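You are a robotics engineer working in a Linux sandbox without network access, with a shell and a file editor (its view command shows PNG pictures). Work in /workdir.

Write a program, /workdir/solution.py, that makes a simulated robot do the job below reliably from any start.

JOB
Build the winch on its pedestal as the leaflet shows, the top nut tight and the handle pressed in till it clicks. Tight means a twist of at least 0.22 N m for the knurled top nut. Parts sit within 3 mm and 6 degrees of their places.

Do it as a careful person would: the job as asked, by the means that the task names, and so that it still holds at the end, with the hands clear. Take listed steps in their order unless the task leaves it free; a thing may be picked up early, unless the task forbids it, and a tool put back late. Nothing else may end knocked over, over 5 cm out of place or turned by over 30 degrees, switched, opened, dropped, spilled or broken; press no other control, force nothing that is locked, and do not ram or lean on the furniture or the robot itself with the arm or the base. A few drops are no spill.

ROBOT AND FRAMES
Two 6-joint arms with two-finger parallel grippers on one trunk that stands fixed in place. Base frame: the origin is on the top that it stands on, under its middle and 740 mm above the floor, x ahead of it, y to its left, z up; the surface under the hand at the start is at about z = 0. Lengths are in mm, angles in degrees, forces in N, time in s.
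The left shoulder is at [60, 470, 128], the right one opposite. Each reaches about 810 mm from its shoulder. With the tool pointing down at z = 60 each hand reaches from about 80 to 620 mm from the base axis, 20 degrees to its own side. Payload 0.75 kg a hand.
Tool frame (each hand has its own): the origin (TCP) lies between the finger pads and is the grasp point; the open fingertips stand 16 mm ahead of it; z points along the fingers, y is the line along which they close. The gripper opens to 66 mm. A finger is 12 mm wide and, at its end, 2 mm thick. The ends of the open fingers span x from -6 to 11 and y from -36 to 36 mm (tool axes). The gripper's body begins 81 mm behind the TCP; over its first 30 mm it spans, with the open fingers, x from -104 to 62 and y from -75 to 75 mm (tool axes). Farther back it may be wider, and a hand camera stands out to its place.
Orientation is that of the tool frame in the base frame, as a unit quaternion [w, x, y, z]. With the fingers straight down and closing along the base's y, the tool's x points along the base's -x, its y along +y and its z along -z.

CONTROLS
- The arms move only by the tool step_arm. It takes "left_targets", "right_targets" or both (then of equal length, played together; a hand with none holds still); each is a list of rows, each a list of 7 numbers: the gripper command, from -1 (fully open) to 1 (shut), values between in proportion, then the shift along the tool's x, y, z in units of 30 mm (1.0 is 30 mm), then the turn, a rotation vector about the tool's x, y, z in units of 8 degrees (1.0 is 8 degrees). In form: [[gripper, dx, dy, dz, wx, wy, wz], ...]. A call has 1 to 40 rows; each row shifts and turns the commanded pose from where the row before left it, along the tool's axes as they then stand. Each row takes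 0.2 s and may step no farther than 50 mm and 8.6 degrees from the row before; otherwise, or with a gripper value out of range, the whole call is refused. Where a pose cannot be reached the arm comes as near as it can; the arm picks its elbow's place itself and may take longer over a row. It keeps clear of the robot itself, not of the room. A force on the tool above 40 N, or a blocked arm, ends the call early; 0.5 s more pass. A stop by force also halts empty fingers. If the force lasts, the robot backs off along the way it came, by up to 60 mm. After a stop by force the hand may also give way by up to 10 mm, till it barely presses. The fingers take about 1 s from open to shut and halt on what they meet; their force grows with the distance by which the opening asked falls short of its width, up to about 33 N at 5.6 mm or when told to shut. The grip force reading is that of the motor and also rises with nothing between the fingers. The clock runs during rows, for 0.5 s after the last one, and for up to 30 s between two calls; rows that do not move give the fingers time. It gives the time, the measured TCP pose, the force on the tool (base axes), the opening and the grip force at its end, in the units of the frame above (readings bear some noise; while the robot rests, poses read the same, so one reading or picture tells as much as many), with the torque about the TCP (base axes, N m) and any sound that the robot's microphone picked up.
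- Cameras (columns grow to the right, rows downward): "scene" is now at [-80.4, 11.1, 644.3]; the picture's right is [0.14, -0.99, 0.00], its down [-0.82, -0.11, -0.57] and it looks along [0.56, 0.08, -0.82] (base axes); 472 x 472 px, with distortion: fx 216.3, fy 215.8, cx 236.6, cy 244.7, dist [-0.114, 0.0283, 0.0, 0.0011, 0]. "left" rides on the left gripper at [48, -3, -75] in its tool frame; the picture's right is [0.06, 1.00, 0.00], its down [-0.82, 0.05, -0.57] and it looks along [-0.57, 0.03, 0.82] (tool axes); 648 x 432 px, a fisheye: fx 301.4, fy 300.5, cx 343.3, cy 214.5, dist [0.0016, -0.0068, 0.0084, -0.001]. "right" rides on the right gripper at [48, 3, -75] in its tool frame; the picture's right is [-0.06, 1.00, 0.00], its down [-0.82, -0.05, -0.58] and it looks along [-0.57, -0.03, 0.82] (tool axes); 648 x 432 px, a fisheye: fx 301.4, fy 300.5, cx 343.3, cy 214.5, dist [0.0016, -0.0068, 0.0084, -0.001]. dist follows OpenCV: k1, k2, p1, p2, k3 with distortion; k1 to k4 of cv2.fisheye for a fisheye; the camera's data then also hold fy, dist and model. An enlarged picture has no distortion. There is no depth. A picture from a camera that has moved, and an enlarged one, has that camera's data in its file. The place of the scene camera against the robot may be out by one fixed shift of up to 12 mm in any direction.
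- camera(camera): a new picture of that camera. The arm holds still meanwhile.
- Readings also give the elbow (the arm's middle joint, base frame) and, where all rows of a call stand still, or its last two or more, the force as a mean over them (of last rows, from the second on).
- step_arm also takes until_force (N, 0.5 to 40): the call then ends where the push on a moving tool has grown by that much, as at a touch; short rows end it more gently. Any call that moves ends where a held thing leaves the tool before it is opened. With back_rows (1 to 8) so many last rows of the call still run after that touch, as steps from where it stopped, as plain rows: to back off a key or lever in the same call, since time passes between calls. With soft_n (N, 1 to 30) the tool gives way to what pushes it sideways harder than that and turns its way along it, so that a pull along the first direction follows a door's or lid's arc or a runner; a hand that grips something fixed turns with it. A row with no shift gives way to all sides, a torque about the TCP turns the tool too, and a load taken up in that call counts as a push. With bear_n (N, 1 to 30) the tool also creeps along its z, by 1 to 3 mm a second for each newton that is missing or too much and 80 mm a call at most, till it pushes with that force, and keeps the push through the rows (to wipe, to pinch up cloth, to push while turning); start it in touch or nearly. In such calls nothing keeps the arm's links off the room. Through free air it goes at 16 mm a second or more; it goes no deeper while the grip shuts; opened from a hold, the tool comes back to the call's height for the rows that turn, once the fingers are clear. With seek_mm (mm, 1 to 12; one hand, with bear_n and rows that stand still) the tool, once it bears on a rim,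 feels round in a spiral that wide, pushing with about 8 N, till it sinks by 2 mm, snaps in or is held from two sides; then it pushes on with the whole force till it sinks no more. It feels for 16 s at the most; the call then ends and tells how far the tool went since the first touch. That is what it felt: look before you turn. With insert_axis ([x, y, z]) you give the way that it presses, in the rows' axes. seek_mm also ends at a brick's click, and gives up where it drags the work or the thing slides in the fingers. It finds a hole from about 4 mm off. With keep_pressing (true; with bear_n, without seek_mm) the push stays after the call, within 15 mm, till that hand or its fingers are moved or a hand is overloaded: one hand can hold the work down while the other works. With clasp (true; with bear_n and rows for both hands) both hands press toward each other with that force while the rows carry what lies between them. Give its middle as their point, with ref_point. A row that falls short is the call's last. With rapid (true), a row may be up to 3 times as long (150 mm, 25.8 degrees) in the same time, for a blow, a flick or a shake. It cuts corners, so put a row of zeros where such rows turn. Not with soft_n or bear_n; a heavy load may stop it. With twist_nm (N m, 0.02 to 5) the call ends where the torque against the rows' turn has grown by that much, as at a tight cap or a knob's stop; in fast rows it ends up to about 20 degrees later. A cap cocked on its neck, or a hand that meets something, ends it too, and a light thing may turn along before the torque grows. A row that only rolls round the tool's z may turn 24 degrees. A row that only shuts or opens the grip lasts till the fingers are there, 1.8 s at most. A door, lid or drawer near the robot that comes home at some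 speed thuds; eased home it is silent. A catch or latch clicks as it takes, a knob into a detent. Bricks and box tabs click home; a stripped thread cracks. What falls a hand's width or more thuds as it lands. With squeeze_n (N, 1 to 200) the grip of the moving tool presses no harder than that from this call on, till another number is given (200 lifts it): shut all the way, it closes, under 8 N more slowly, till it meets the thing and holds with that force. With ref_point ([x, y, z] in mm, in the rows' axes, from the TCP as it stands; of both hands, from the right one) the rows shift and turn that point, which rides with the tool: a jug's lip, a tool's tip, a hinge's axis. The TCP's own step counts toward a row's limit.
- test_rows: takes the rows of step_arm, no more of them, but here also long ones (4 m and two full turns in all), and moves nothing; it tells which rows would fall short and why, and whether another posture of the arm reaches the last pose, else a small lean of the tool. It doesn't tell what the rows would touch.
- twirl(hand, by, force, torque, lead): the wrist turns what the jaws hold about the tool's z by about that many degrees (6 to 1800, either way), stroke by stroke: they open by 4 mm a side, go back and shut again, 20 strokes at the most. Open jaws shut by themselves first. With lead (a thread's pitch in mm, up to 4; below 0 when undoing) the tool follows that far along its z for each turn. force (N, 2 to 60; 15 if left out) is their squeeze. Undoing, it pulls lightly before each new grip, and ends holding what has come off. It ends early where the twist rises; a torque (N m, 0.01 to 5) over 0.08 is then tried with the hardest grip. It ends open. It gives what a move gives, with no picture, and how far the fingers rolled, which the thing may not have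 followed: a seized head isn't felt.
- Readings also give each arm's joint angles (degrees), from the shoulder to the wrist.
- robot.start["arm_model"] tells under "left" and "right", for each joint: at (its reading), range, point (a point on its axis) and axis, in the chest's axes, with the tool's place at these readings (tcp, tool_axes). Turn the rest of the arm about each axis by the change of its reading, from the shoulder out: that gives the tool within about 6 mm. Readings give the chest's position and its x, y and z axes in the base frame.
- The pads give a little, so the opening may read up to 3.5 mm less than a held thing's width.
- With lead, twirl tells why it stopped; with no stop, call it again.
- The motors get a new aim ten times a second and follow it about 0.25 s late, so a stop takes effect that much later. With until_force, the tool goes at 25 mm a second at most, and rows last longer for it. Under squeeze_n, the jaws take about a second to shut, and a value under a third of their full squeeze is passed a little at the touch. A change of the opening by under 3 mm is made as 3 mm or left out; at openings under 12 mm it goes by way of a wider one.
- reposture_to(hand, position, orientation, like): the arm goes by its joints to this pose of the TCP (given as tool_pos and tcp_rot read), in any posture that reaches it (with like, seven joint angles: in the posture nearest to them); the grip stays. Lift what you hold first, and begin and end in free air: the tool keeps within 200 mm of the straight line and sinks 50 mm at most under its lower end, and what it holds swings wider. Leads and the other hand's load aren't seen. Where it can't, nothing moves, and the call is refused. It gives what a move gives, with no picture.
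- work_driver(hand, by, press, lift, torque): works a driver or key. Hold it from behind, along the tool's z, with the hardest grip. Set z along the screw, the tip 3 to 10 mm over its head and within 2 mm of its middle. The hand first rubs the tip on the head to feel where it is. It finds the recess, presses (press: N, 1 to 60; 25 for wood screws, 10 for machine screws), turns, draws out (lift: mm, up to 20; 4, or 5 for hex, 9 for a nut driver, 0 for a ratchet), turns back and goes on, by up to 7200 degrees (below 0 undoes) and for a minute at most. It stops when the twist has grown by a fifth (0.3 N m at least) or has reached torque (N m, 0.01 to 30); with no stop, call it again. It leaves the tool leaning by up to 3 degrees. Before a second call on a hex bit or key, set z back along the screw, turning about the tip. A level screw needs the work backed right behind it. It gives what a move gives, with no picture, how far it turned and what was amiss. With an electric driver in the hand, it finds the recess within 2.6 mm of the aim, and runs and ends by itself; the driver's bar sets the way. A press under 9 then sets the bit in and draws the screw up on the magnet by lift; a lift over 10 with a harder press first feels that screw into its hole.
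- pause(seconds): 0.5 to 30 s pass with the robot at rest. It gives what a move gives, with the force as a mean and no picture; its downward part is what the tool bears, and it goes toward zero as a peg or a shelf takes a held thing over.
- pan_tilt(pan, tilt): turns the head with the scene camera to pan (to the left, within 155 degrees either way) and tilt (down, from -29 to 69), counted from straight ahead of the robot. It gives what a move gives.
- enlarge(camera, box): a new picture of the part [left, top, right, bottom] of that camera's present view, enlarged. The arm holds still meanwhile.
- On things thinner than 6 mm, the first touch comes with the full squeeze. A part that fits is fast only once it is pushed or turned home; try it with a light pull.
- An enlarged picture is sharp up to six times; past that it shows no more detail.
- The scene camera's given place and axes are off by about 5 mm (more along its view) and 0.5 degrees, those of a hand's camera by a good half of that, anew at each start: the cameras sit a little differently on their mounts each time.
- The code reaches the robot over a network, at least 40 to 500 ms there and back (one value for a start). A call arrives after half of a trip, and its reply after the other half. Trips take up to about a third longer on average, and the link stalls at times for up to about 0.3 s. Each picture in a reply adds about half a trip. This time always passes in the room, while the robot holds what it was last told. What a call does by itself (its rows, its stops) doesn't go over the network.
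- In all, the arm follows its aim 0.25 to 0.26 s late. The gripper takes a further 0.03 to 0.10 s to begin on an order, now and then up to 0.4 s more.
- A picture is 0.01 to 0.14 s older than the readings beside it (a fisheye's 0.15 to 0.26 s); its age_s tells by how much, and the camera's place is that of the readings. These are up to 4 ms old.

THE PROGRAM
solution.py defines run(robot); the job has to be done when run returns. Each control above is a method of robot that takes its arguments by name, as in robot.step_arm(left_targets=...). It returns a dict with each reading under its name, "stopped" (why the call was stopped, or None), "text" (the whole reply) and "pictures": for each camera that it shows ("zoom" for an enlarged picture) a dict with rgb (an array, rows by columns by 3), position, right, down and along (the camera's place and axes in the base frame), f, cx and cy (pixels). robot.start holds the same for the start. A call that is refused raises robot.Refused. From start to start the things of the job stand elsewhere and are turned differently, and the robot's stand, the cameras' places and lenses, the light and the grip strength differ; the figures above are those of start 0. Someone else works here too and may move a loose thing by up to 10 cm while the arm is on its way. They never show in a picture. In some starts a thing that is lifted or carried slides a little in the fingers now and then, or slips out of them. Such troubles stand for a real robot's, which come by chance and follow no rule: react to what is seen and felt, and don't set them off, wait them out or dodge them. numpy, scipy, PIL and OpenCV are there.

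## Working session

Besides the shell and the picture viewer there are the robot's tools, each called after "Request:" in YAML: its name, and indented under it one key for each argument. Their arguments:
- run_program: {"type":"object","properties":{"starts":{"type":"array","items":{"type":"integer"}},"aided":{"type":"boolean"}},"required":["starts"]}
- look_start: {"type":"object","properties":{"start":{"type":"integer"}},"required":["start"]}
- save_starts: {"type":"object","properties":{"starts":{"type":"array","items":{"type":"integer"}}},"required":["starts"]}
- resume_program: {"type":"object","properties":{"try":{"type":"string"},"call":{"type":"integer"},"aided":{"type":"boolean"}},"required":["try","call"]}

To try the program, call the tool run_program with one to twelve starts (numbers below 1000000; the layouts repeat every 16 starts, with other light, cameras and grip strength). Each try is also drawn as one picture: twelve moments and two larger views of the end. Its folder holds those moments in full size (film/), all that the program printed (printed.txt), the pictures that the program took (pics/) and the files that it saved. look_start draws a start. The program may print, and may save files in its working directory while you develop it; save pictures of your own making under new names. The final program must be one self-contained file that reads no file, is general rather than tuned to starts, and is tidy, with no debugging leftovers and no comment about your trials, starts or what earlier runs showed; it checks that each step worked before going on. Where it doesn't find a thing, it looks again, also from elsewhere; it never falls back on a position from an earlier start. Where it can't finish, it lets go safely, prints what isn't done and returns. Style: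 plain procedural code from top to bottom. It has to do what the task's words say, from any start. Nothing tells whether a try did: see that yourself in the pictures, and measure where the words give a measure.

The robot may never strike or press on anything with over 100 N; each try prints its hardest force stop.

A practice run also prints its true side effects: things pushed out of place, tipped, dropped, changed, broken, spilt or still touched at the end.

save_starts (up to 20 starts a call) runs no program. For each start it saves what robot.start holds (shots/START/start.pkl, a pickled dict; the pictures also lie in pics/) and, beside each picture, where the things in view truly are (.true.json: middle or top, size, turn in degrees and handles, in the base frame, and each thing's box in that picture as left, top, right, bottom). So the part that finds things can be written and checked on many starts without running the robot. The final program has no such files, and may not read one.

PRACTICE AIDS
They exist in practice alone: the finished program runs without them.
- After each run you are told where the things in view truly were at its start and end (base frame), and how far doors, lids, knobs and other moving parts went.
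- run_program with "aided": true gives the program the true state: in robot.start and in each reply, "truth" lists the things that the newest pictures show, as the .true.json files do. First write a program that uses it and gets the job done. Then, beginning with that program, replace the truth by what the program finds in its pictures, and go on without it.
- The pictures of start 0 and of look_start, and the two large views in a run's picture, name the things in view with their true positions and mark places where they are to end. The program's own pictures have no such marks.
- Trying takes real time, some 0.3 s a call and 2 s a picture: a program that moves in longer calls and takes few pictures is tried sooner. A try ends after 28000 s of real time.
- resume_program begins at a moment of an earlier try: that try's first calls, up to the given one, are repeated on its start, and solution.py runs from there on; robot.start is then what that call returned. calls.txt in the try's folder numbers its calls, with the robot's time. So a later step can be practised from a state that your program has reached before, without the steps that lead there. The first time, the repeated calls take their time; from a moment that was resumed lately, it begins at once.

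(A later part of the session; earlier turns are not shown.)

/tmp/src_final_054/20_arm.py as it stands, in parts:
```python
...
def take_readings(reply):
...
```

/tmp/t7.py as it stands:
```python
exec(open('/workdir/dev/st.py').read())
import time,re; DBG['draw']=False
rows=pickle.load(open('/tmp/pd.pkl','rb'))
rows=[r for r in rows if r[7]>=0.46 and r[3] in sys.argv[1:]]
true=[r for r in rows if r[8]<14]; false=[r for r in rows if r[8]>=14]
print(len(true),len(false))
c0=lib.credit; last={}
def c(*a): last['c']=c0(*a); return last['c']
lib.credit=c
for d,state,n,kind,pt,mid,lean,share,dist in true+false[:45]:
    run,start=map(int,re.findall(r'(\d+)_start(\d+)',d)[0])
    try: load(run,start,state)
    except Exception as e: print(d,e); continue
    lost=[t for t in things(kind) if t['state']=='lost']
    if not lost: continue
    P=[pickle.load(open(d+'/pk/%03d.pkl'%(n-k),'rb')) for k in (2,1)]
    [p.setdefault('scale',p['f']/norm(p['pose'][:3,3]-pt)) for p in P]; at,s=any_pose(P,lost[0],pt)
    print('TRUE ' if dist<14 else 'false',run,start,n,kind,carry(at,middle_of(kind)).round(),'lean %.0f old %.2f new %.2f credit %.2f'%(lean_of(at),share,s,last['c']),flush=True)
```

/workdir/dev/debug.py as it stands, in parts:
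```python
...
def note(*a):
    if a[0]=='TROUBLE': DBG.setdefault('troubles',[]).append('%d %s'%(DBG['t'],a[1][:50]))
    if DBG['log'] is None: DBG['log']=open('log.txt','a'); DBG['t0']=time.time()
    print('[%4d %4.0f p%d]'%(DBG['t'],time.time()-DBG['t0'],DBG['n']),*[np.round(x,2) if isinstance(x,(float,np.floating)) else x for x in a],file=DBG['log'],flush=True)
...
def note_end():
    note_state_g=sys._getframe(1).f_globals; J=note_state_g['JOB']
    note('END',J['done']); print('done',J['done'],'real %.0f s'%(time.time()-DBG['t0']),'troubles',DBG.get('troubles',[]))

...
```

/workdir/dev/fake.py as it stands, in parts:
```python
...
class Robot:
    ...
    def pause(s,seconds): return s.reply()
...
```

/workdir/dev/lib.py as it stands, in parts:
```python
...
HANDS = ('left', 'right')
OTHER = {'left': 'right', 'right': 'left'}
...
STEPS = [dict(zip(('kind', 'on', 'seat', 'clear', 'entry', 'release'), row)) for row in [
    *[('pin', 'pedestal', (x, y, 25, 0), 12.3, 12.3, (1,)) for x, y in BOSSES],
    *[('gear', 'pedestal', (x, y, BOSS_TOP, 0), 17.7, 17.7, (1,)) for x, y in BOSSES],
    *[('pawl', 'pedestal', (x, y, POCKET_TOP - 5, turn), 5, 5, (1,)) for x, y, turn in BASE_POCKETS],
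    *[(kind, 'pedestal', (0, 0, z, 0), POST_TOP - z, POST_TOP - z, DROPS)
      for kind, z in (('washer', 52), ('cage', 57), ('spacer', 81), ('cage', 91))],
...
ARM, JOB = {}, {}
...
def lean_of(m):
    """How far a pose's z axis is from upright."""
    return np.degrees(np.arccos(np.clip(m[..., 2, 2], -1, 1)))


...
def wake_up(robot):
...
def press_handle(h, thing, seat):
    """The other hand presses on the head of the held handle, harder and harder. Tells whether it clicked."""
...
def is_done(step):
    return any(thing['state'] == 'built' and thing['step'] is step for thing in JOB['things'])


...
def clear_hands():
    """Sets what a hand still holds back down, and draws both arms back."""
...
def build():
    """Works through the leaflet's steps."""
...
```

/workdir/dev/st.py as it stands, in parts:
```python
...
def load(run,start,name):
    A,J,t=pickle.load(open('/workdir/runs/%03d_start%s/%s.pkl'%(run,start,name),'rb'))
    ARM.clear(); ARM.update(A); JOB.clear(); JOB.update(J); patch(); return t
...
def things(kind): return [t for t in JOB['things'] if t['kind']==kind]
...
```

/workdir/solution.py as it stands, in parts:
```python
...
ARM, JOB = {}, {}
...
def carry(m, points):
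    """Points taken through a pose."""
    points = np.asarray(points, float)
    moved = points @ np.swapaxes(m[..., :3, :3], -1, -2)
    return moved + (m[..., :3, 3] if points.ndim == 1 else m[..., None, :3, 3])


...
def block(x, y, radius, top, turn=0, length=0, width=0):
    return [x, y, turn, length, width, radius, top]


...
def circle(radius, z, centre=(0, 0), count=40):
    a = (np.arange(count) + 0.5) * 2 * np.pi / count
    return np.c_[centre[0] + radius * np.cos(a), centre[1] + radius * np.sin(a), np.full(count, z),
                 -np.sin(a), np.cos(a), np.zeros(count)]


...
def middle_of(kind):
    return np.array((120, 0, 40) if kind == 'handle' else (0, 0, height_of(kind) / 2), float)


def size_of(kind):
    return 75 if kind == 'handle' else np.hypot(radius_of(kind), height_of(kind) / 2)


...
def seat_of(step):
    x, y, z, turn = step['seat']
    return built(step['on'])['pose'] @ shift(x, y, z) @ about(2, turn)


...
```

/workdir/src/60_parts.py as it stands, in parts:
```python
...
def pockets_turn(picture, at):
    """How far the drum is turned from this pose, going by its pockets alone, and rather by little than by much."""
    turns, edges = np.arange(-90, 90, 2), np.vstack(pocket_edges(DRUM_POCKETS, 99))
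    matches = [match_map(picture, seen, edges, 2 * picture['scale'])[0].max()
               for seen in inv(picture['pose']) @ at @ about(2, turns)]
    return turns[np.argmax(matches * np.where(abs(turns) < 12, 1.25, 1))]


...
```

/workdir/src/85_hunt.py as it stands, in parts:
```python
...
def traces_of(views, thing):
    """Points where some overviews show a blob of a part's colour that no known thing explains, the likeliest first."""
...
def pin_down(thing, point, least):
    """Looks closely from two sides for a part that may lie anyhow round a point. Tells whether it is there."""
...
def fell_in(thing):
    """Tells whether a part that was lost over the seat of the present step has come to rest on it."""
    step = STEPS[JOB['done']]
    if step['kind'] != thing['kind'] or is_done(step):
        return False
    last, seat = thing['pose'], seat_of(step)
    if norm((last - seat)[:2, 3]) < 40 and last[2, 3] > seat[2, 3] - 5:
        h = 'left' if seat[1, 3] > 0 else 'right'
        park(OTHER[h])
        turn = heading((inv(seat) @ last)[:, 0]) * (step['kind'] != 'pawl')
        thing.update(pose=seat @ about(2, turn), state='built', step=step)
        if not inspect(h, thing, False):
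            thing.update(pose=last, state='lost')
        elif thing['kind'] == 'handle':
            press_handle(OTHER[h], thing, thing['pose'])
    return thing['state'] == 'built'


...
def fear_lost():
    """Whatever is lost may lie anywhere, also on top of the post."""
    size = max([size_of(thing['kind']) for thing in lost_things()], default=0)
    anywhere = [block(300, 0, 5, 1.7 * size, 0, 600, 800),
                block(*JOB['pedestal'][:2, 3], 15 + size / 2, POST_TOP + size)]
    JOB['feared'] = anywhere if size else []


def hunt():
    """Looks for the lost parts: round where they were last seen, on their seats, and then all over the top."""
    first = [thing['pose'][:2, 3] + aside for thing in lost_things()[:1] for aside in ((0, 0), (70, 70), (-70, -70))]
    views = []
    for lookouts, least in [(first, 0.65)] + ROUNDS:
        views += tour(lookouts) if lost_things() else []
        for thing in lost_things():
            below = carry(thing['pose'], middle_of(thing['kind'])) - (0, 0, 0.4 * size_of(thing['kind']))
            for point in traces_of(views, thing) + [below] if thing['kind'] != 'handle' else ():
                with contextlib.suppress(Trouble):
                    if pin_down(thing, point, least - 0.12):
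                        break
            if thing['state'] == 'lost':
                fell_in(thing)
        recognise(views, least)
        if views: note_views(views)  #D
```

View /workdir/runs/056_start228/film.png

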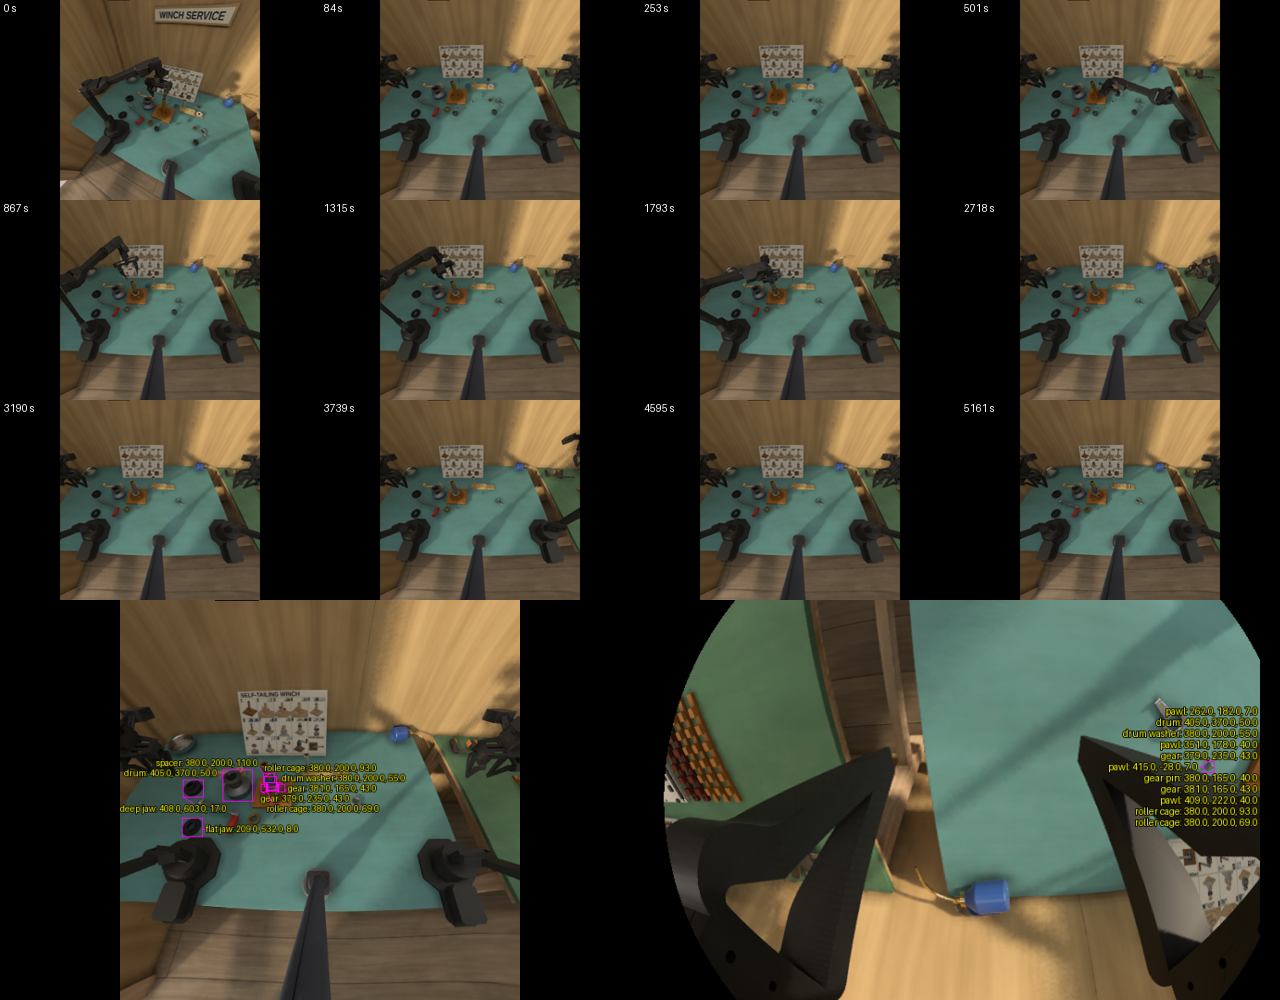

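```bash
cd /workdir; python - <<'E'
import sys; sys.path.insert(0,'/workdir/dev'); from ed import *
f='src/85_hunt.py'
sub(f,'''    last, seat = thing['pose'], seat_of(step)
    if norm((last - seat)[:2, 3]) < 40 and last[2, 3] > seat[2, 3] - 5:
''','''    last, state, seat = thing['pose'], thing['state'], seat_of(step)
    apart = carry(last, middle_of(step['kind'])) - carry(seat, middle_of(step['kind']))
    if norm((last - seat)[:2, 3]) < 40 and last[2, 3] > seat[2, 3] - 5 if state == 'lost' else norm(apart) < 5:
''')
sub(f,'''            thing.update(pose=last, state='lost')
''','''            thing.update(pose=last, state=state)
''')
sub(f,'''    """Whatever is lost may lie anywhere, also on top of the post."""
''','''    """Whatever is lost may lie anywhere, also on top of the post. The search keeps well away from strange things."""
''')
sub(f,'''    JOB['feared'] = anywhere if size else []
''','''    JOB['feared'] = anywhere + [block(x, y, 120, 230) for x, y, *_ in JOB['unknown']] if size else []
''')
sub(f,'''def hunt():
''','''def places_to_look(views, thing):
    """Where a lost part may be: at its traces, where it was last seen, or, for a gear, anywhere on the pedestal,
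    against which it does not stand out."""
    kind = thing['kind']
    if kind == 'handle':
        return []
    below = carry(thing['pose'], middle_of(kind)) - (0, 0, 0.4 * size_of(kind))
    hidden = carry(JOB['pedestal'], np.vstack([circle(42, 42, count=8), circle(88, 28, count=4)])[:, :3])
    return traces_of(views, thing) + [below] + sorted(hidden, key=lambda point: norm(point - below)) * (kind == 'gear')


def hunt():
''')
sub(f,'''            below = carry(thing['pose'], middle_of(thing['kind'])) - (0, 0, 0.4 * size_of(thing['kind']))
            for point in traces_of(views, thing) + [below] if thing['kind'] != 'handle' else ():
                with contextlib.suppress(Trouble):
                    if pin_down(thing, point, least - 0.12):
                        break
            if thing['state'] == 'lost':
                fell_in(thing)
''','''            for point in places_to_look(views, thing):
                with contextlib.suppress(Trouble):
                    if pin_down(thing, point, least - 0.12):
                        break
            fell_in(thing)
''')
E
python build.py >/dev/null; cp final_054.keep solution.py; sed -n '/^def fell_in/,$p' src/85_hunt.py
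(OMP_NUM_THREADS=1 timeout 560 python /tmp/t7.py cage spacer washer > /tmp/o7a.txt 2>&1 &) ; OMP_NUM_THREADS=1 timeout 560 python /tmp/t7.py ring nut 'deep jaw' 'flat jaw' > /tmp/o7b.txt 2>&1; sleep 5; cat /tmp/o7a.txt /tmp/o7b.txt
```

```text
def fell_in(thing):
    """Tells whether a part that was lost over the seat of the present step has come to rest on it."""
    step = STEPS[JOB['done']]
    if step['kind'] != thing['kind'] or is_done(step):
        return False
    last, state, seat = thing['pose'], thing['state'], seat_of(step)
    apart = carry(last, middle_of(step['kind'])) - carry(seat, middle_of(step['kind']))
    if norm((last - seat)[:2, 3]) < 40 and last[2, 3] > seat[2, 3] - 5 if state == 'lost' else norm(apart) < 5:
        h = 'left' if seat[1, 3] > 0 else 'right'
        park(OTHER[h])
        turn = heading((inv(seat) @ last)[:, 0]) * (step['kind'] != 'pawl')
        thing.update(pose=seat @ about(2, turn), state='built', step=step)
        if not inspect(h, thing, False):
            thing.update(pose=last, state=state)
        elif thing['kind'] == 'handle':
            press_handle(OTHER[h], thing, thing['pose'])
    return thing['state'] == 'built'


def lost_things():
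    return [thing for thing in JOB['things'] if thing['state'] == 'lost']


def fear_lost():
    """Whatever is lost may lie anywhere, also on top of the post. The search keeps well away from strange things."""
    size = max([size_of(thing['kind']) for thing in lost_things()], default=0)
    anywhere = [block(300, 0, 5, 1.7 * size, 0, 600, 800),
                block(*JOB['pedestal'][:2, 3], 15 + size / 2, POST_TOP + size)]
    JOB['feared'] = anywhere + [block(x, y, 120, 230) for x, y, *_ in JOB['unknown']] if size else []


def places_to_look(views, thing):
    """Where a lost part may be: at its traces, where it was last seen, or, for a gear, anywhere on the pedestal,
    against which it does not stand out."""
    kind = thing['kind']
    if kind == 'handle':
        return []
    below = carry(thing['pose'], middle_of(kind)) - (0, 0, 0.4 * size_of(kind))
    hidden = carry(JOB['pedestal'], np.vstack([circle(42, 42, count=8), circle(88, 28, count=4)])[:, :3])
    return traces_of(views, thing) + [below] + sorted(hidden, key=lambda point: norm(point - below)) * (kind == 'gear')


def hunt():
    """Looks for the lost parts: round where they were last seen, on their seats, and then all over the top."""
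    first = [thing['pose'][:2, 3] + aside for thing in lost_things()[:1] for aside in ((0, 0), (70, 70), (-70, -70))]
    views = []
    for lookouts, least in [(first, 0.65)] + ROUNDS:
        views += tour(lookouts) if lost_things() else []
        for thing in lost_things():
            for point in places_to_look(views, thing):
                with contextlib.suppress(Trouble):
                    if pin_down(thing, point, least - 0.12):
                        break
            fell_in(thing)
        recognise(views, least)
        if views: note_views(views)  #D
17 12
TRUE  48 55 149 cage [355.   8.  12.] lean 0 old 0.60 new 0.60 credit 1.00
TRUE  48 55 175 cage [354.   5.  12.] lean 0 old 0.71 new 0.70 credit 1.00
TRUE  51 65 134 cage [ 133. -101.   12.] lean 0 old 0.68 new 0.68 credit 1.00
TRUE  51 68 180 spacer [517. 110.   5.] lean 0 old 0.66 new 0.66 credit 1.00
TRUE  51 69 195 cage [ 392. -160.   12.] lean 0 old 0.65 new 0.65 credit 1.00
TRUE  53 72 138 spacer [  93. -166.    5.] lean 0 old 0.83 new 0.83 credit 1.00
TRUE  53 77 157 spacer [ 494. -136.    5.] lean 0 old 0.58 new 0.58 credit 1.00
TRUE  53 77 181 cage [195. -22.  12.] lean 0 old 0.74 new 0.74 credit 1.00
TRUE  53 78 156 cage [ 322. -420.   12.] lean 0 old 0.72 new 0.72 credit 1.00
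TRUE  53 78 172 cage [ 319. -419.   12.] lean 0 old 0.82 new 0.82 credit 1.00
TRUE  56 227 179 washer [384.  -0.  53.] lean 0 old 0.76 new 0.76 credit 1.00
TRUE  56 228 191 spacer [386. 204. 113.] lean 0 old 0.67 new 0.67 credit 1.00
TRUE  56 228 220 spacer [386. 204. 113.] lean 0 old 0.66 new 0.66 credit 1.00
TRUE  56 228 236 spacer [388. 209. 185.] lean 35 old 0.66 new 0.66 credit 1.00
TRUE  56 228 262 spacer [386. 204. 112.] lean 2 old 0.71 new 0.71 credit 1.00
TRUE  56 230 167 cage [329.  55. 104.] lean 0 old 0.71 new 0.71 credit 1.00
TRUE  56 231 131 cage [175.  25.  12.] lean 0 old 0.60 new 0.60 credit 1.00
false 56 225 589 cage [267. 122.  10.] lean 102 old 0.46 new 0.32 credit 0.70
false 56 225 942 cage [268. 121.   9.] lean 92 old 0.46 new 0.32 credit 0.70
false 56 225 968 cage [269. 121.   4.] lean 91 old 0.47 new 0.33 credit 0.70
false 56 225 1025 cage [764. 625.  24.] lean 59 old 0.57 new 0.40 credit 0.70
false 56 228 150 cage [315. 141.  23.] lean 102 old 0.53 new 0.37 credit 0.70
false 56 228 494 cage [314. 141.  23.] lean 103 old 0.57 new 0.40 credit 0.70
false 56 228 520 cage [313. 157.  23.] lean 103 old 0.52 new 0.36 credit 0.70
false 56 228 636 cage [ 669. -569.    4.] lean 89 old 0.47 new 0.38 credit 0.81
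false 56 228 1062 cage [ 570. -560.    9.] lean 90 old 0.47 new 0.49 credit 1.00
false 56 228 1120 cage [ 545. -569.   -3.] lean 79 old 0.47 new 0.41 credit 0.87
false 56 228 1177 cage [ 597. -569.   -5.] lean 83 old 0.53 new 0.48 credit 0.91
false 56 228 1313 cage [ 583. -570.   -5.] lean 82 old 0.52 new 0.47 credit 0.90
38 6
TRUE  47 33 1721 deep jaw [377. 175.  24.] lean 158 old 0.90 new 0.90 credit 1.00
TRUE  47 37 205 flat jaw [197. 276.   8.] lean 0 old 0.84 new 0.84 credit 1.00
TRUE  47 37 221 flat jaw [234. 181.   8.] lean 0 old 0.77 new 0.79 credit 1.00
TRUE  47 37 237 deep jaw [153. 144.  17.] lean 0 old 0.80 new 0.79 credit 1.00
TRUE  47 37 408 flat jaw [251. 142.   8.] lean 0 old 0.82 new 0.81 credit 1.00
TRUE  47 38 130 flat jaw [112. 170.   8.] lean 180 old 0.70 new 0.69 credit 1.00
TRUE  47 38 151 flat jaw [ 141. -191.    8.] lean 0 old 0.88 new 0.88 credit 1.00
TRUE  47 38 167 deep jaw [355. 180.  17.] lean 180 old 0.80 new 0.79 credit 0.99
TRUE  47 38 323 flat jaw [326.  46.  60.] lean 0 old 0.78 new 0.76 credit 1.00
TRUE  47 39 129 flat jaw [289. 568.   8.] lean 0 old 0.62 new 0.59 credit 1.00
TRUE  47 39 145 flat jaw [449. 278.   8.] lean 180 old 0.68 new 0.71 credit 1.00
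TRUE  47 39 166 deep jaw [606. 502.  17.] lean 0 old 0.64 new 0.64 credit 1.00
TRUE  47 39 352 flat jaw [311. -14.   8.] lean 0 old 0.87 new 0.88 credit 1.00
TRUE  47 40 225 flat jaw [97. 22.  8.] lean 0 old 0.89 new 0.90 credit 1.00
TRUE  47 40 241 flat jaw [99. 19.  8.] lean 0 old 0.85 new 0.86 credit 1.00
TRUE  47 40 2198 flat jaw [110. -16.   8.] lean 0 old 0.95 new 0.95 credit 1.00
TRUE  47 40 2214 flat jaw [172. -14.   8.] lean 0 old 0.67 new 0.70 credit 1.00
TRUE  47 43 131 flat jaw [ 41. 243.   8.] lean 0 old 0.69 new 0.69 credit 1.00
TRUE  47 43 147 flat jaw [ 42. 244.   8.] lean 0 old 0.68 new 0.68 credit 1.00
TRUE  47 43 163 deep jaw [457. 129.  23.] lean 160 old 0.64 new 0.63 credit 1.00
TRUE  47 43 302 deep jaw [280. -36.  17.] lean 0 old 0.81 new 0.80 credit 1.00
TRUE  47 43 374 flat jaw [-62. 264.   8.] lean 0 old 0.92 new 0.92 credit 1.00
TRUE  47 43 390 flat jaw [136. 216.   8.] lean 180 old 0.74 new 0.74 credit 1.00
TRUE  47 45 130 flat jaw [ 61. 252.   8.] lean 0 old 0.83 new 0.81 credit 1.00
TRUE  47 45 146 flat jaw [201. 205.   8.] lean 0 old 0.72 new 0.71 credit 1.00
TRUE  47 45 162 deep jaw [429. -30.  29.] lean 17 old 0.69 new 0.70 credit 1.00
TRUE  47 45 349 flat jaw [208. 195.   8.] lean 0 old 0.91 new 0.91 credit 1.00
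TRUE  47 46 144 flat jaw [ 343. -136.    8.] lean 0 old 0.60 new 0.61 credit 1.00
TRUE  47 46 164 flat jaw [546. -98.  17.] lean 17 old 0.50 new 0.50 credit 1.00
TRUE  47 46 220 flat jaw [545. -99.  17.] lean 17 old 0.47 new 0.50 credit 1.00
TRUE  47 46 222 flat jaw [546. -99.  17.] lean 17 old 0.59 new 0.58 credit 1.00
TRUE  47 46 241 deep jaw [421. 105.  26.] lean 146 old 0.64 new 0.64 credit 1.00
TRUE  47 46 474 flat jaw [500.  17.   8.] lean 0 old 0.66 new 0.64 credit 1.00
TRUE  50 57 193 ring [153. 290.   4.] lean 0 old 0.58 new 0.58 credit 1.00
TRUE  50 62 213 flat jaw [205. 244.   8.] lean 0 old 0.65 new 0.65 credit 1.00
TRUE  56 224 260 deep jaw [340. 448.  17.] lean 0 old 0.66 new 0.66 credit 1.00
TRUE  56 230 215 deep jaw [381. 410.  17.] lean 0 old 0.79 new 0.79 credit 1.00
TRUE  56 231 190 flat jaw [334. 151. 159.] lean 0 old 0.70 new 0.70 credit 1.00
false 48 55 236 nut [235. 587.   6.] lean 0 old 0.64 new 0.65 credit 1.00
false 51 56 194 nut [143. 115.   6.] lean 0 old 0.85 new 0.85 credit 1.00
false 53 78 238 nut [406. 167.   6.] lean 0 old 0.86 new 0.86 credit 1.00
false 53 78 254 nut [406. 166.   6.] lean 0 old 0.82 new 0.82 credit 1.00
false 56 224 296 nut [382. 311.   6.] lean 0 old 0.86 new 0.86 credit 1.00
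false 56 230 269 nut [328.  55. 188.] lean 0 old 0.71 new 0.71 credit 1.00
```

```bash
cd /workdir; python - <<'E'
import sys; sys.path.insert(0,'/workdir/dev'); from ed import *
f='src/85_hunt.py'
sub(f,'''def fell_in(thing):
    """Tells whether a part that was lost over the seat of the present step has come to rest on it."""
    step = STEPS[JOB['done']]
    if step['kind'] != thing['kind'] or is_done(step):
        return False
    last, state, seat = thing['pose'], thing['state'], seat_of(step)
    apart = carry(last, middle_of(step['kind'])) - carry(seat, middle_of(step['kind']))
    if norm((last - seat)[:2, 3]) < 40 and last[2, 3] > seat[2, 3] - 5 if state == 'lost' else norm(apart) < 5:
''','''def look_on_seat(thing):
    """Counts a part as built if it was lost over the seat of the present step, or found there, and sits on it well."""
    step = STEPS[JOB['done']]
    if step['kind'] != thing['kind'] or is_done(step):
        return
    last, state, seat = thing['pose'], thing['state'], seat_of(step)
    apart = (last - seat)[:3, 3]
    if state == 'lost' and norm(apart[:2]) < 40 and apart[2] > -5 or norm(apart) < 3.5 and lean_of(last) < 6:
''')
sub(f,'''            press_handle(OTHER[h], thing, thing['pose'])
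    return thing['state'] == 'built'
''','''            press_handle(OTHER[h], thing, thing['pose'])
''')
sub(f,'''            fell_in(thing)
''','''            look_on_seat(thing)
''')
E
grep -n "fell_in" src/*.py t/*.py dev/*.py | grep -v lib.py; ls t; python build.py; OMP_NUM_THREADS=1 timeout 500 python dev/dry.py 0 3 | tail -8; cp final_054.keep solution.py; grep -n "def note_end" -A14 dev/debug.py debug.py 2>/dev/null | head -40; cat build.py
```

```text
aid.py
drop.py
first
m1.py
m10.py
m11.py
m2.py
m3.py
m4.py
m5.py
m6.py
m7.py
m8.py
m9.py
m_drop.py
m_end.py
m_ready.py
m_rec.py
m_rec2.py
m_slip.py
m_w.py
2794 lines
3 done 13 t 891 cpu 29 relays [] []
dev/debug.py:47:def note_end():
dev/debug.py-48-    note_state_g=sys._getframe(1).f_globals; J=note_state_g['JOB']
dev/debug.py-49-    note('END',J['done']); print('done',J['done'],'real %.0f s'%(time.time()-DBG['t0']),'troubles',DBG.get('troubles',[]))
dev/debug.py-50-
dev/debug.py-51-def note_keep(p,yes):
dev/debug.py-52-    if yes: os.makedirs('pk',exist_ok=True); pickle.dump({k:v for k,v in p.items() if k!='drawn'},open('pk/%03d.pkl'%p['n'],'wb'))
"""python build.py [main.py] [--final]: joins src/NN_*.py (and a test main) into solution.py"""
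import sys,glob
final='--final' in sys.argv; mains=[a for a in sys.argv[1:] if not a.startswith('--')]
txt='\n\n\n'.join(open(f).read().strip('\n') for f in sorted(glob.glob('/workdir/src/[0-9]*.py')))+'\n'
if final: txt=''.join(l for l in txt.splitlines(True) if not l.rstrip().endswith('#D')).rstrip()+'\n'
else:
    txt=txt.replace('from debug import *','import sys; sys.path.insert(0,"/workdir/dev")\nimport debug, importlib; importlib.reload(debug)\nfrom debug import *')
    open('/workdir/dev/lib.py','w').write(txt)
    txt+=''.join(open(m).read()+'\n' for m in mains)
open('/workdir/solution.py','w').write(txt); compile(txt,'solution.py','exec'); print(len(txt.splitlines()),'lines')Traceback (most recent call last):
  File "solution.py", line 2733, in persist
    return action(*arguments)
  File "solution.py", line 2376, in turn_to
    raise Trouble('the %s does not turn to its place' % thing['kind'])
sol.Trouble: the drum does not turn to its place

During handling of the above exception, another exception occurred:

Traceback (most recent call last):
  File "/workdir/dev/dry.py", line 17, in <module>
    try: JOB['done']=first; build(); clear_hands()
                            ~~~~~^^
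  File "solution.py", line 2775, in build
    persist(turn_to, built('drum'), DRUM_TURN)
    ~~~~~~~^^^^^^^^^^^^^^^^^^^^^^^^^^^^^^^^^^^
  File "solution.py", line 2734, in persist
    except JOB['mishaps'] as mishap:
           ~~~^^^^^^^^^^^
KeyError: 'mishaps'
```

```bash
cd /workdir; cat dev/dry.py | head -30; python - <<'E'
import sys; sys.path.insert(0,'/workdir/dev'); from ed import *
sub('src/60_parts.py','''    return turns[np.argmax(matches * np.where(abs(turns) < 12, 1.25, 1))]
''','''    return turns[np.argmax(np.where(abs(turns) < 12, 1.25 * np.maximum(matches, 0.05), matches))]
''')
E
python build.py; OMP_NUM_THREADS=1 timeout 500 python dev/dry.py 0 3 | tail -8; cp final_054.keep solution.py; cat t/m_rec2.py
```

```text
"""dry run on the stand-in: python dev/dry.py FIRST N.."""
import os,sys,time,traceback
os.environ['FK']='/tmp/fk%s'%sys.argv[2]
exec(open('/workdir/dev/fake.py').read()); blind()
RUNOF={0:40,1:39,2:38,3:38,4:40,5:39,6:40,7:40,8:40,9:40,10:40,11:40,12:41,13:41,14:41,15:41}
first=int(sys.argv[1])
for n in map(int,sys.argv[2:]):
    A,J,_=pickle.load(open('/workdir/runs/%03d_start%d/step00.pkl'%(RUNOF[n],n),'rb'))
    ARM.clear(); ARM.update(A); JOB.clear(); JOB.update(J); JOB['tried']=[]; patch()
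    for s in STEPS[:first]:
        t=[t for t in JOB['things'] if t['kind']==s['kind'] and t['state']=='loose'][0]
        t.update(pose=seat_of(s)@shift(0,0,-6*(s['kind']=='nut')),state='built',step=s)
    JOB['robot']=R=Robot(n,A); DBG['troubles']=[]; DBG['log']=open('log%d.txt'%n,'w'); DBG['t0']=t0=time.time(); DBG['draw']=False
    G["hunt"]=lambda *a:[t.update(state="loose") for t in lost_things()]; G['note_state']=lambda *a:None; G['note_picture']=lambda *a:None; G['note_keep']=lambda *a:None
    G['press_handle0']=G.get('press_handle0',G['press_handle']); G['press_handle']=lambda *a:G['press_handle0'](*a) or True
    G['grasp0']=G.get('grasp0',G['grasp']); G['grasp']=lambda h,t,p:(G['set_fingers'](h,p['opening']),setattr(R,'want',p['width']),G['grasp0'](h,t,p),setattr(R,'want',1.5))
    try: JOB['done']=first; build(); clear_hands()
    except Trouble as e: print('FAIL',e)
    except Exception: traceback.print_exc()
    L=open('log%d.txt'%n).read().split('\n')
    print(n,'done',JOB['done'],'t',int(R.t),'cpu %d'%(time.time()-t0),'relays',[l.split()[l.split().index('PLAN')+1] for l in L if 'PLAN' in l and '{}' in l],DBG['troubles'][:5],flush=True)
2794 lines
3 done 20 t 1340 cpu 49 relays ['pawl'] []
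def run(robot):
    wake_up(robot)
    seed=int(abs(sum(robot.start['left_tool_pos']))*10); rng=np.random.default_rng(seed)
    get_ready(); failed=[]; todo={}
    def cycle(k):
        step=STEPS[k]
        for attempt in range(10):
            if is_done(step): return
            plan=choose(step)
            if 'relay' not in plan and not todo[k] and not any(t['kind']==step['kind'] for t in lost_things()): return
            if fetch(plan):
                h,th=plan['hand'],plan['thing']; todo[k]=max(todo[k]-1,0)
                goal=joints_for(h,shift(0,0,step['clear']+14)@seat_of(step)@about(2,plan['seat_spin'])@inv(ARM[h]['holds']))
                if ARM[h]['adrift']: reposture(h,ARM[h]['aim'])
                if step['kind'] in('pin','spindle','handle') and rng.random()<0.3: travel(h,goal); let_fall(h,th,goal,rng,1)
                else: let_fall(h,th,goal,rng,0.1)
                raise Trouble('the %s was let fall'%th['kind'])
        raise Trouble('too many moves')
    for k,n in ((16,2),(15,2),(13,1),(0,2),(18,2),(19,2),(10,1),(16,1),(15,1)):
        if any(f[0]==k for f in failed): continue
        JOB['done']=k; todo[k]=n
        if k==0: things=[t for t in JOB['things'] if t['kind']=='pin']; things[1]['state']='built'; things[1]['step']=None; things[1]['step']=dict(on='x')
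        try: persist(cycle,k)
        except (Trouble,robot.Refused) as e:
            failed.append((k,STEPS[k]['kind'],str(e))); note('GAVE UP',k,str(e))
            for t in lost_things(): t['state']='gone'
            JOB['feared']=[]
            try: clear_hands()
            except Trouble: break
    try: clear_hands()
    except Trouble: pass
    print('failed',failed); DBG['troubles']=[t for t in DBG['troubles'] if 'let fall' not in t]; note_end()
```

```bash
cd /workdir; grep -l "pkl" t/*.py | head; cat t/m_end.py; grep -nE "TROUBLE|HARNESS|pin down drum" runs/056_start226/log.txt | cut -c1-150 | head -20; ls runs/056_start226/*.pkl | xargs -n1 basename | tr '\n' ' '; head -3 runs/056_start226/calls.txt; sed -n '/^def wake_up/,/^def /p' src/*.py; sed -n 1,46p dev/debug.py
```

```text
t/aid.py
t/m1.py
t/m10.py
t/m11.py
t/m2.py
t/m3.py
t/m4.py
t/m5.py
t/m6.py
t/m7.py
build0 = build
def build():
    global PAWL_FLANK, grips_to_move
    import os
    if os.getcwd().split('start')[-1] in ('75', '77') or os.environ.get('END'):
        JOB['tried'], JOB['margin'] = [], 4
        thing = min([t for t in JOB['things'] if t['kind'] == 'pawl'], key=lambda t: norm(t['pose'][:2, 3] - (220, -100)))
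        usual = grips_to_move
        try:
            for PAWL_FLANK in (78, 180):
                grips_to_move = (lambda kind, at: grips_lying(kind, RIGHTING_LEANS)) if PAWL_FLANK == 78 else (lambda kind, at: grips_endwise(kind))
                for k in range(2):
                    plan = relay_plan(thing, None, 0, False)
                    before = thing['pose']
                    if plan: fetch(plan)
                    if norm((thing['pose'] - before)[:3, :3]) > 0.7 and toppled('pawl', thing['pose']): break
                note('HARNESS', PAWL_FLANK, thing['pose'][:3].ravel())
        except Trouble as e:
            note('HARNESS', e)
        PAWL_FLANK, grips_to_move = 78, usual
        thing['state'] = 'lost'
        persist(recover)
        note('HARNESS found', thing['pose'][:3].ravel())
    build0()
468:[ 250  335 p82] TROUBLE the pin slipped out 
557:[ 554  546 p118] HARNESS slip pawl [289.99 -88.83 603.33]
559:[ 558  548 p118] TROUBLE the pawl slipped out 
572:[ 634  624 p135] HARNESS slip pawl [192.44  24.17   7.92]
573:[ 638  625 p135] TROUBLE the pawl slipped out 
717:[1079  934 p181] TROUBLE the drum slipped out 
722:[1105  986 p195] pin down drum [398.  90.  45.] [370.53  99.28  52.7 ] lean 180.0 share 0.73
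723:[1105  987 p195] TROUBLE no hand can take the drum 
728:[1153 1045 p209] pin down drum [394.  78.  45.] [370.24  99.25  52.96] lean 180.0 share 0.7
729:[1153 1048 p209] TROUBLE no hand can take the drum 
734:[1199 1134 p223] pin down drum [394.  78.  45.] [370.39  99.22  52.89] lean 180.0 share 0.69
735:[1199 1138 p223] TROUBLE no hand can take the drum 
740:[1249 1221 p237] pin down drum [394.  78.  45.] [370.16  99.02  52.83] lean 180.0 share 0.63
741:[1249 1227 p237] TROUBLE no hand can take the drum 
step00.pkl step01.pkl step02.pkl step03.pkl step04.pkl step05.pkl step06.pkl step07.pkl step08.pkl step09.pkl step10.pkl trouble1079.pkl trouble1105.pkl trouble1153.pkl trouble1199.pkl trouble1249.pkl trouble250.pkl trouble558.pkl trouble638.pkl views.pkl views_1105.pkl views_1153.pkl views_1199.pkl views_1249.pkl views_285.pkl views_582.pkl views_673.pkl 1 0.8 s reposture_to
2 3.0 s step_arm
3 3.9 s reposture_to
def wake_up(robot):
    JOB.clear()
    JOB.update(robot=robot, lens=robot.start['pictures'], fixtures=[], furniture={}, unknown=[], feared=[], tried=[],
               absent=[], margin=MARGINS[0], clicked=False, done=0,
               mishaps=(Trouble, robot.Refused, ValueError, IndexError, cv2.error),
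               things=[dict(kind=step['kind'], state='lost', pose=np.eye(4), step=None) for step in STEPS])
    for h in HANDS:
        ARM[h] = dict(errors=np.zeros(15), knowledge=np.diag(ERROR_SPREAD ** -2.0), sightings=[], grip=-1.0,
                      thing=None, load=None, weight=0, bias=np.zeros(6), adrift=True, eye_doubt=7)
    take_readings(robot.start)
    for h, arm in ARM.items():
        arm['mount'] = arm['eye'] = inv(arm['tool']) @ given_pose(JOB['lens'][h])
        arm['aim'] = arm['q'] + droop(h, arm['q'])[0]


# ---------------------------------------------------------------- finding the pedestal

def top_view(picture, image, xs, ys, z):
import traceback, numpy as np, pickle, time, os, sys, cv2
np.set_printoptions(precision=2,suppress=True,linewidth=220)
DBG={'pics':[],'log':None,'t':0,'n':0,'truth':None,'calls':0,'keep':False,'fits':0}
def _sol():
    f=sys._getframe(2)
    return f.f_globals
def note(*a):
    if a[0]=='TROUBLE': DBG.setdefault('troubles',[]).append('%d %s'%(DBG['t'],a[1][:50]))
    if DBG['log'] is None: DBG['log']=open('log.txt','a'); DBG['t0']=time.time()
    print('[%4d %4.0f p%d]'%(DBG['t'],time.time()-DBG['t0'],DBG['n']),*[np.round(x,2) if isinstance(x,(float,np.floating)) else x for x in a],file=DBG['log'],flush=True)
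def note_call(h,reply):
    DBG['t']=reply['time_s']; DBG['calls']+=1
    if reply['stopped']: note('STOPPED',h,reply['stopped'])
    for l in reply['text'].split('\n'):
        if l and not l.startswith(('time_s','left_','right_','chest ','head pan','left joints allow','right joints allow','stops so far','stopped in')): note('TEXT',l[:400])
def note_settle(h,k,miss):
    DBG['settle']=(k,miss)
    if DBG.get('verbose'): note('  settle',k,miss)
def note_picture(p,reply):
    p['n']=DBG['n']; DBG['n']+=1
    if reply.get('truth'): DBG['truth']=reply['truth']; p['truth']=reply['truth']
    os.makedirs('fit',exist_ok=True); cv2.imwrite('fit/%03d_raw.jpg'%p['n'],p['rgb'][:,:,::-1],[cv2.IMWRITE_JPEG_QUALITY,92])
    if DBG['keep']:
        os.makedirs('pk',exist_ok=True); pickle.dump(p,open('pk/%03d.pkl'%p['n'],'wb'))
def note_fit(p,seen,edges_from,tag=''):
    g=sys._getframe(1).f_globals
    if not DBG.get('draw',True) or 'n' not in p: return
    E=edges_from(np.linalg.inv(seen)[:3,3],p); u=g['project'](p,g['carry'](seen,E[:,:3])); ok=g['uncovered'](p,u)
    im=p.setdefault('drawn',(255*(p['rgb']/255.)**.7).astype(np.uint8)[:,:,::-1].copy())
    for x,k in zip(u,ok):
        if np.abs(x).max()<5000: cv2.circle(im,(int(x[0]*16),int(x[1]*16)),14,(255,0,255) if k else (0,0,255),-1,cv2.LINE_AA,4)
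    if 'n' not in p: return
    cv2.putText(im,'%d %s'%(p['n'],tag),(3,16),0,0.6,(0,255,255),1,cv2.LINE_AA)
    os.makedirs('fit',exist_ok=True); cv2.imwrite('fit/%03d.jpg'%p['n'],im,[cv2.IMWRITE_JPEG_QUALITY,90])
def note_plan(thing,plan):
    g=plan['grip']; lean=np.degrees(np.arctan2(g[2,0],-g[2,2]))
    note('PLAN',thing['kind'],thing['pose'][:3,3],plan['hand'],'lean %.0f score %.1f'%(lean,plan['score']),{k:float(v) for k,v in plan.items() if k in('angle','seat_spin','release')},plan['relay'][:2,3] if 'relay' in plan else '')
def note_creep(h,change,moved,bias):
    if DBG.get('verbose'): note('    creep',change,moved,bias)
def note_views(views):
    pickle.dump(([{k:(x.round().astype(np.uint8) if k=='rgb' else x) for k,x in v.items() if k in('rgb','fingers','camera','pose','f','cx','cy')} for v in views],sys._getframe(1).f_globals['JOB']['robot'].start.get('truth')),open('views.pkl' if not os.path.exists('step00.pkl') else 'views_%d.pkl'%DBG['t'],'wb'))
def note_state(name):
    g=sys._getframe(1).f_globals
    if name=='trouble': name+='%d'%DBG['t']
    note('STATE',name,'t=%.2f'%DBG['t'])
    pickle.dump(({h:dict(a,reply=None) for h,a in g['ARM'].items()},{k:v for k,v in g['JOB'].items() if k not in('robot','hook','mishaps')},DBG['t']),open(name+'.pkl','wb'))
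```

```bash
cd /workdir; grep "STATE trouble1105" runs/056_start226/log.txt; awk '$2>1100 && $2<1112' runs/056_start226/calls.txt; cat > t/m_res.py <<'E'
def run(robot):
    wake_up(robot)
    A, J, t = pickle.load(open('/workdir/runs/056_start226/trouble1105.pkl', 'rb'))
    for h in HANDS: ARM[h].update(A[h])
    JOB.update(J)
    for thing in JOB['things']:
        thing['step'] = next((s for s in STEPS if s == thing.get('step')), None)
        if thing['kind'] == 'drum': thing['state'] = 'loose'
    take_readings(robot.pause(seconds=0.5))
    del STEPS[12:]
    try:
        build()
    except JOB['mishaps'] as mishap:
        print('Not done', mishap); note('GAVE UP', traceback.format_exc())
    clear_hands()
    note_end()
E
sed -n '/^def take_readings/,/^def /p' src/20_arm.py; python build.py t/m_res.py
```

```text
[1105  987 p195] STATE trouble1105 t=1105.00
610 1102.2 s step_arm
611 1102.3 s enlarge
612 1105.0 s step_arm
613 1105.2 s enlarge
def take_readings(reply):
    JOB['clicked'] |= bool(re.search('heard:.*(click|snap)', reply['text']))
    for h, arm in ARM.items():
        tool = shift(*reply[h + '_tool_pos'])
        tool[:3, :3] = Rotation.from_quat(np.roll(reply[h + '_tcp_rot'], -1)).as_matrix()
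        arm['q'] = solve_chain(h, tool)
        if joint_room(arm['q']) < -20:
            arm['q'] = np.delete(reply[h + '_joint angles'], 2)
        arm['tool'] = tool
        arm['width'], arm['force'] = reply[h + '_grip_width'], np.array(reply[h + '_force'])
        arm['reply'] = reply  #D


def play(h, aims, **options):
2811 lines
```

Request:
resume_program:
  try: "056_start226"
  call: 613
  aided: true

```text
start 226: the program crashed; ended at 1105 s after 0 calls; force stops 0; side effects: none; picture: runs/057_start226/film.png
truly, at the start (base frame, mm): gear pin middle [319.0, -367.0, 15.0], turned 167.0 degrees; gear middle [539.0, -288.0, 6.0], turned -173.0 degrees; gear pin middle [545.0, 47.0, 15.0], turned -89.0 degrees; gear middle [507.0, -121.0, 6.0], turned -17.0 degrees; pawl middle [272.0, -248.0, 7.0], turned 91.0 degrees; pawl middle [344.0, -246.0, 7.0], turned 6.0 degrees; pawl middle [334.0, -152.0, 7.0], turned -161.0 degrees; pawl middle [250.0, -204.0, 7.0], turned -159.0 degrees; drum washer middle [445.0, -354.0, 15.0], turned -90.0 degrees; roller cage middle [441.0, 31.0, 12.0], turned -105.0 degrees; roller cage middle [139.0, -281.0, 12.0], turned -128.0 degrees; spacer middle [267.0, -442.0, 5.0], turned -159.0 degrees; drum middle [299.0, 147.0, 50.0], turned 152.0 degrees; deep jaw middle [610.0, 273.0, 17.0], turned 4.0 degrees; stripper ring middle [88.0, 103.0, 5.0], turned 174.0 degrees; flat jaw middle [146.0, 311.0, 8.0], turned 63.0 degrees
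truly, at the end (base frame, mm): gear pin middle [330.0, -85.0, 40.0], turned 79.0 degrees; gear middle [329.0, -15.0, 43.0], turned 22.0 degrees; gear pin middle [330.0, -15.0, 40.0], turned 176.0 degrees; gear middle [330.0, -85.0, 43.0], turned 113.0 degrees; pawl middle [301.0, -72.0, 40.0], turned -39.0 degrees; pawl middle [359.0, -28.0, 40.0], turned 141.0 degrees; pawl middle [334.0, -152.0, 7.0], turned -161.0 degrees; pawl middle [189.0, -268.0, 3.0], turned 36.0 degrees; drum washer middle [330.0, -50.0, 55.0], turned -105.0 degrees; roller cage middle [330.0, -50.0, 103.0], turned -12.0 degrees; roller cage middle [330.0, -50.0, 69.0], turned -134.0 degrees; spacer middle [330.0, -50.0, 86.0], turned -175.0 degrees; drum middle [370.0, 106.0, 50.0], turned -61.0 degrees; deep jaw middle [610.0, 273.0, 17.0], turned 4.0 degrees; stripper ring middle [88.0, 103.0, 5.0], turned 174.0 degrees; flat jaw middle [146.0, 311.0, 8.0], turned 63.0 degrees
Traceback (most recent call last):
  File "solution.py", line 2796, in run
    wake_up(robot)
    ~~~~~~~^^^^^^^
  File "solution.py", line 1026, in wake_up
    arm['mount'] = arm['eye'] = inv(arm['tool']) @ given_pose(JOB['lens'][h])
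                                                              ~~~~~~~~~~~^^^
KeyError: 'left'
```

```bash
cd /workdir; python - <<'E'
import sys; sys.path.insert(0,'/workdir/dev'); from ed import *
sub('t/m_res.py','''    wake_up(robot)
''','')
sub('t/m_res.py','''    for h in HANDS: ARM[h].update(A[h])
    JOB.update(J)
''','''    ARM.update(A)
    JOB.update(J, robot=robot, mishaps=(Trouble, robot.Refused, ValueError, IndexError, cv2.error))
''')
E
python build.py t/m_res.py
```

```text
2810 lines
```

Request:
resume_program:
  try: "056_start226"
  call: 613
  aided: true

```text
start 226: the program ran to its end; ended at 1497 s after 181 calls; force stops 0; side effects: none; picture: runs/058_start226/film.png
truly, at the start (base frame, mm): gear pin middle [319.0, -367.0, 15.0], turned 167.0 degrees; gear middle [539.0, -288.0, 6.0], turned -173.0 degrees; gear pin middle [545.0, 47.0, 15.0], turned -89.0 degrees; gear middle [507.0, -121.0, 6.0], turned -17.0 degrees; pawl middle [272.0, -248.0, 7.0], turned 91.0 degrees; pawl middle [344.0, -246.0, 7.0], turned 6.0 degrees; pawl middle [334.0, -152.0, 7.0], turned -161.0 degrees; pawl middle [250.0, -204.0, 7.0], turned -159.0 degrees; drum washer middle [445.0, -354.0, 15.0], turned -90.0 degrees; roller cage middle [441.0, 31.0, 12.0], turned -105.0 degrees; roller cage middle [139.0, -281.0, 12.0], turned -128.0 degrees; spacer middle [267.0, -442.0, 5.0], turned -159.0 degrees; drum middle [299.0, 147.0, 50.0], turned 152.0 degrees; deep jaw middle [610.0, 273.0, 17.0], turned 4.0 degrees; stripper ring middle [88.0, 103.0, 5.0], turned 174.0 degrees; flat jaw middle [146.0, 311.0, 8.0], turned 63.0 degrees
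truly, at the end (base frame, mm): gear middle [329.0, -15.0, 43.0], turned 22.0 degrees; gear pin middle [330.0, -15.0, 40.0], turned 176.0 degrees; gear middle [330.0, -85.0, 43.0], turned 113.0 degrees; pawl middle [359.0, -28.0, 40.0], turned 141.0 degrees; pawl middle [330.0, -76.0, 128.0], turned 2.0 degrees; pawl middle [189.0, -268.0, 3.0], turned 36.0 degrees; drum washer middle [330.0, -50.0, 55.0], turned -106.0 degrees; roller cage middle [330.0, -50.0, 103.0], turned -11.0 degrees; roller cage middle [330.0, -50.0, 69.0], turned -135.0 degrees; spacer middle [330.0, -50.0, 86.0], turned -175.0 degrees; drum middle [329.0, -49.0, 76.0], turned -177.0 degrees; deep jaw middle [610.0, 273.0, 17.0], turned 4.0 degrees; stripper ring middle [88.0, 103.0, 5.0], turned 174.0 degrees; flat jaw middle [146.0, 311.0, 8.0], turned 63.0 degrees; feeder arm middle [134.0, -49.0, 5.0], turned 173.0 degrees; spindle middle [445.0, -195.0, 65.0], turned -90.0 degrees
Mishap: the drum is not where it was.
done 12 real 259 s troubles ['1165 the drum is not where it was']
```

```bash
cd /workdir; cp final_054.keep solution.py; grep -vE "measure|press|slide" runs/058_start226/log.txt | cut -c1-170 | head -70
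```

```text
[   0    0 p0] STATE step10 t=0.00
[   0    8 p0] PLAN drum [370.53  99.28  97.7 ] left lean 180 score 79.1 {} [197.45 150.  ]
[1117   12 p1] closely drum 0.89 [ 0.29  0.55 -0.95  0.03 -0.45 -0.  ]
[1135   19 p2] at grip 7 [ 0.15 -0.23  0.53 -0.23 -0.   -0.07]
[1137   19 p2] gripped drum 3.6 27.7 [-1.44 -0.16  0.38  0.11  0.33 -0.06]
[1154   28 p2] PLAN drum [197.79 150.14  66.18] left lean -80 score 30.0 {'seat_spin': 0.0, 'release': 1.0} 
[1162   32 p3] closely drum 0.22 [-5.77 -2.03 -0.04  0.29 -0.65  0.47]
[1165   34 p4] closely drum 0.11 [-5.64  2.27 -0.61 -0.46 -0.35 -0.89]
[1165   34 p4] TROUBLE the drum is not where it was 
[1165   34 p4] STATE trouble1165 t=1165.20
[1188   73 p18] pin down drum [234. 146.  45.] [234.45 151.25  52.14] lean 107.94 share 0.53
[1209  103 p20] pin down drum [202.  78.  45.] [232.81 151.37  51.48] lean 109.01 share 0.61
[1209  103 p20] PLAN drum [190.61 145.95  66.13] left lean -80 score 32.4 {'seat_spin': 0.0, 'release': 1.0} 
[1234  110 p21] closely drum 0.64 [ 1.66 -0.63 -2.73  0.09 -0.68 -0.01]
[1247  115 p22] at grip 3 [-0.21  0.38 -0.42 -0.31 -0.09  0.42]
[1249  116 p22] gripped drum 57.4 28.2 [-0.26  0.4  -0.23 -0.44 -0.1   0.34]
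[1308  155 p25] over 5 [-0.1  -0.37 -0.49 -0.07  0.13 -0.34]
[1356  185 p28] over 4 [-0.04 -0.15  0.03 -0.6  -0.18 -0.27]
[1367  195 p28] in at attempt 1
[1377  200 p29] pockets turn 56
[1377  200 p29] inspect drum True [-1.27  0.85 -2.31 -0.   -0.   92.51]
[1377  200 p29] STATE step11 t=1377.50
[1377  209 p29] PLAN pawl [ 335.96 -159.49    0.14] right lean -20 score 69.7 {} [190.  25.]
[1400  215 p30] closely pawl 0.93 [ 0.5   0.82  0.68  0.   -0.    1.  ]
[1415  220 p31] at grip 2 [ 0.61 -0.18  0.4  -0.29 -0.49 -0.1 ]
[1416  221 p31] gripped pawl 15.8 28.2 [ 0.6  -0.01  0.42 -0.2  -0.55 -0.12]
[1440  232 p32] PLAN pawl [189.81  24.99   0.  ] right lean -30 score 27.0 {'seat_spin': 0.0, 'release': 1.0} 
[1451  237 p33] closely pawl 0.82 [ 0.57 -1.43  0.03 -0.   -0.   -0.04]
[1471  244 p34] at grip 4 [ 0.12 -0.35  0.79 -0.24 -0.14 -0.23]
[1472  244 p34] gripped pawl 15.8 27.7 [ 0.38 -0.17  0.98 -0.24 -0.14 -0.23]
[1486  253 p36] over 1 [-0.14  0.11 -0.84 -0.08 -0.18 -0.01]
[1489  255 p36] in at attempt 0
[1492  258 p37] inspect pawl True [ 0.19  1.44  0.45 -0.   -0.   -0.37]
[1496  259 p37] END 12
```

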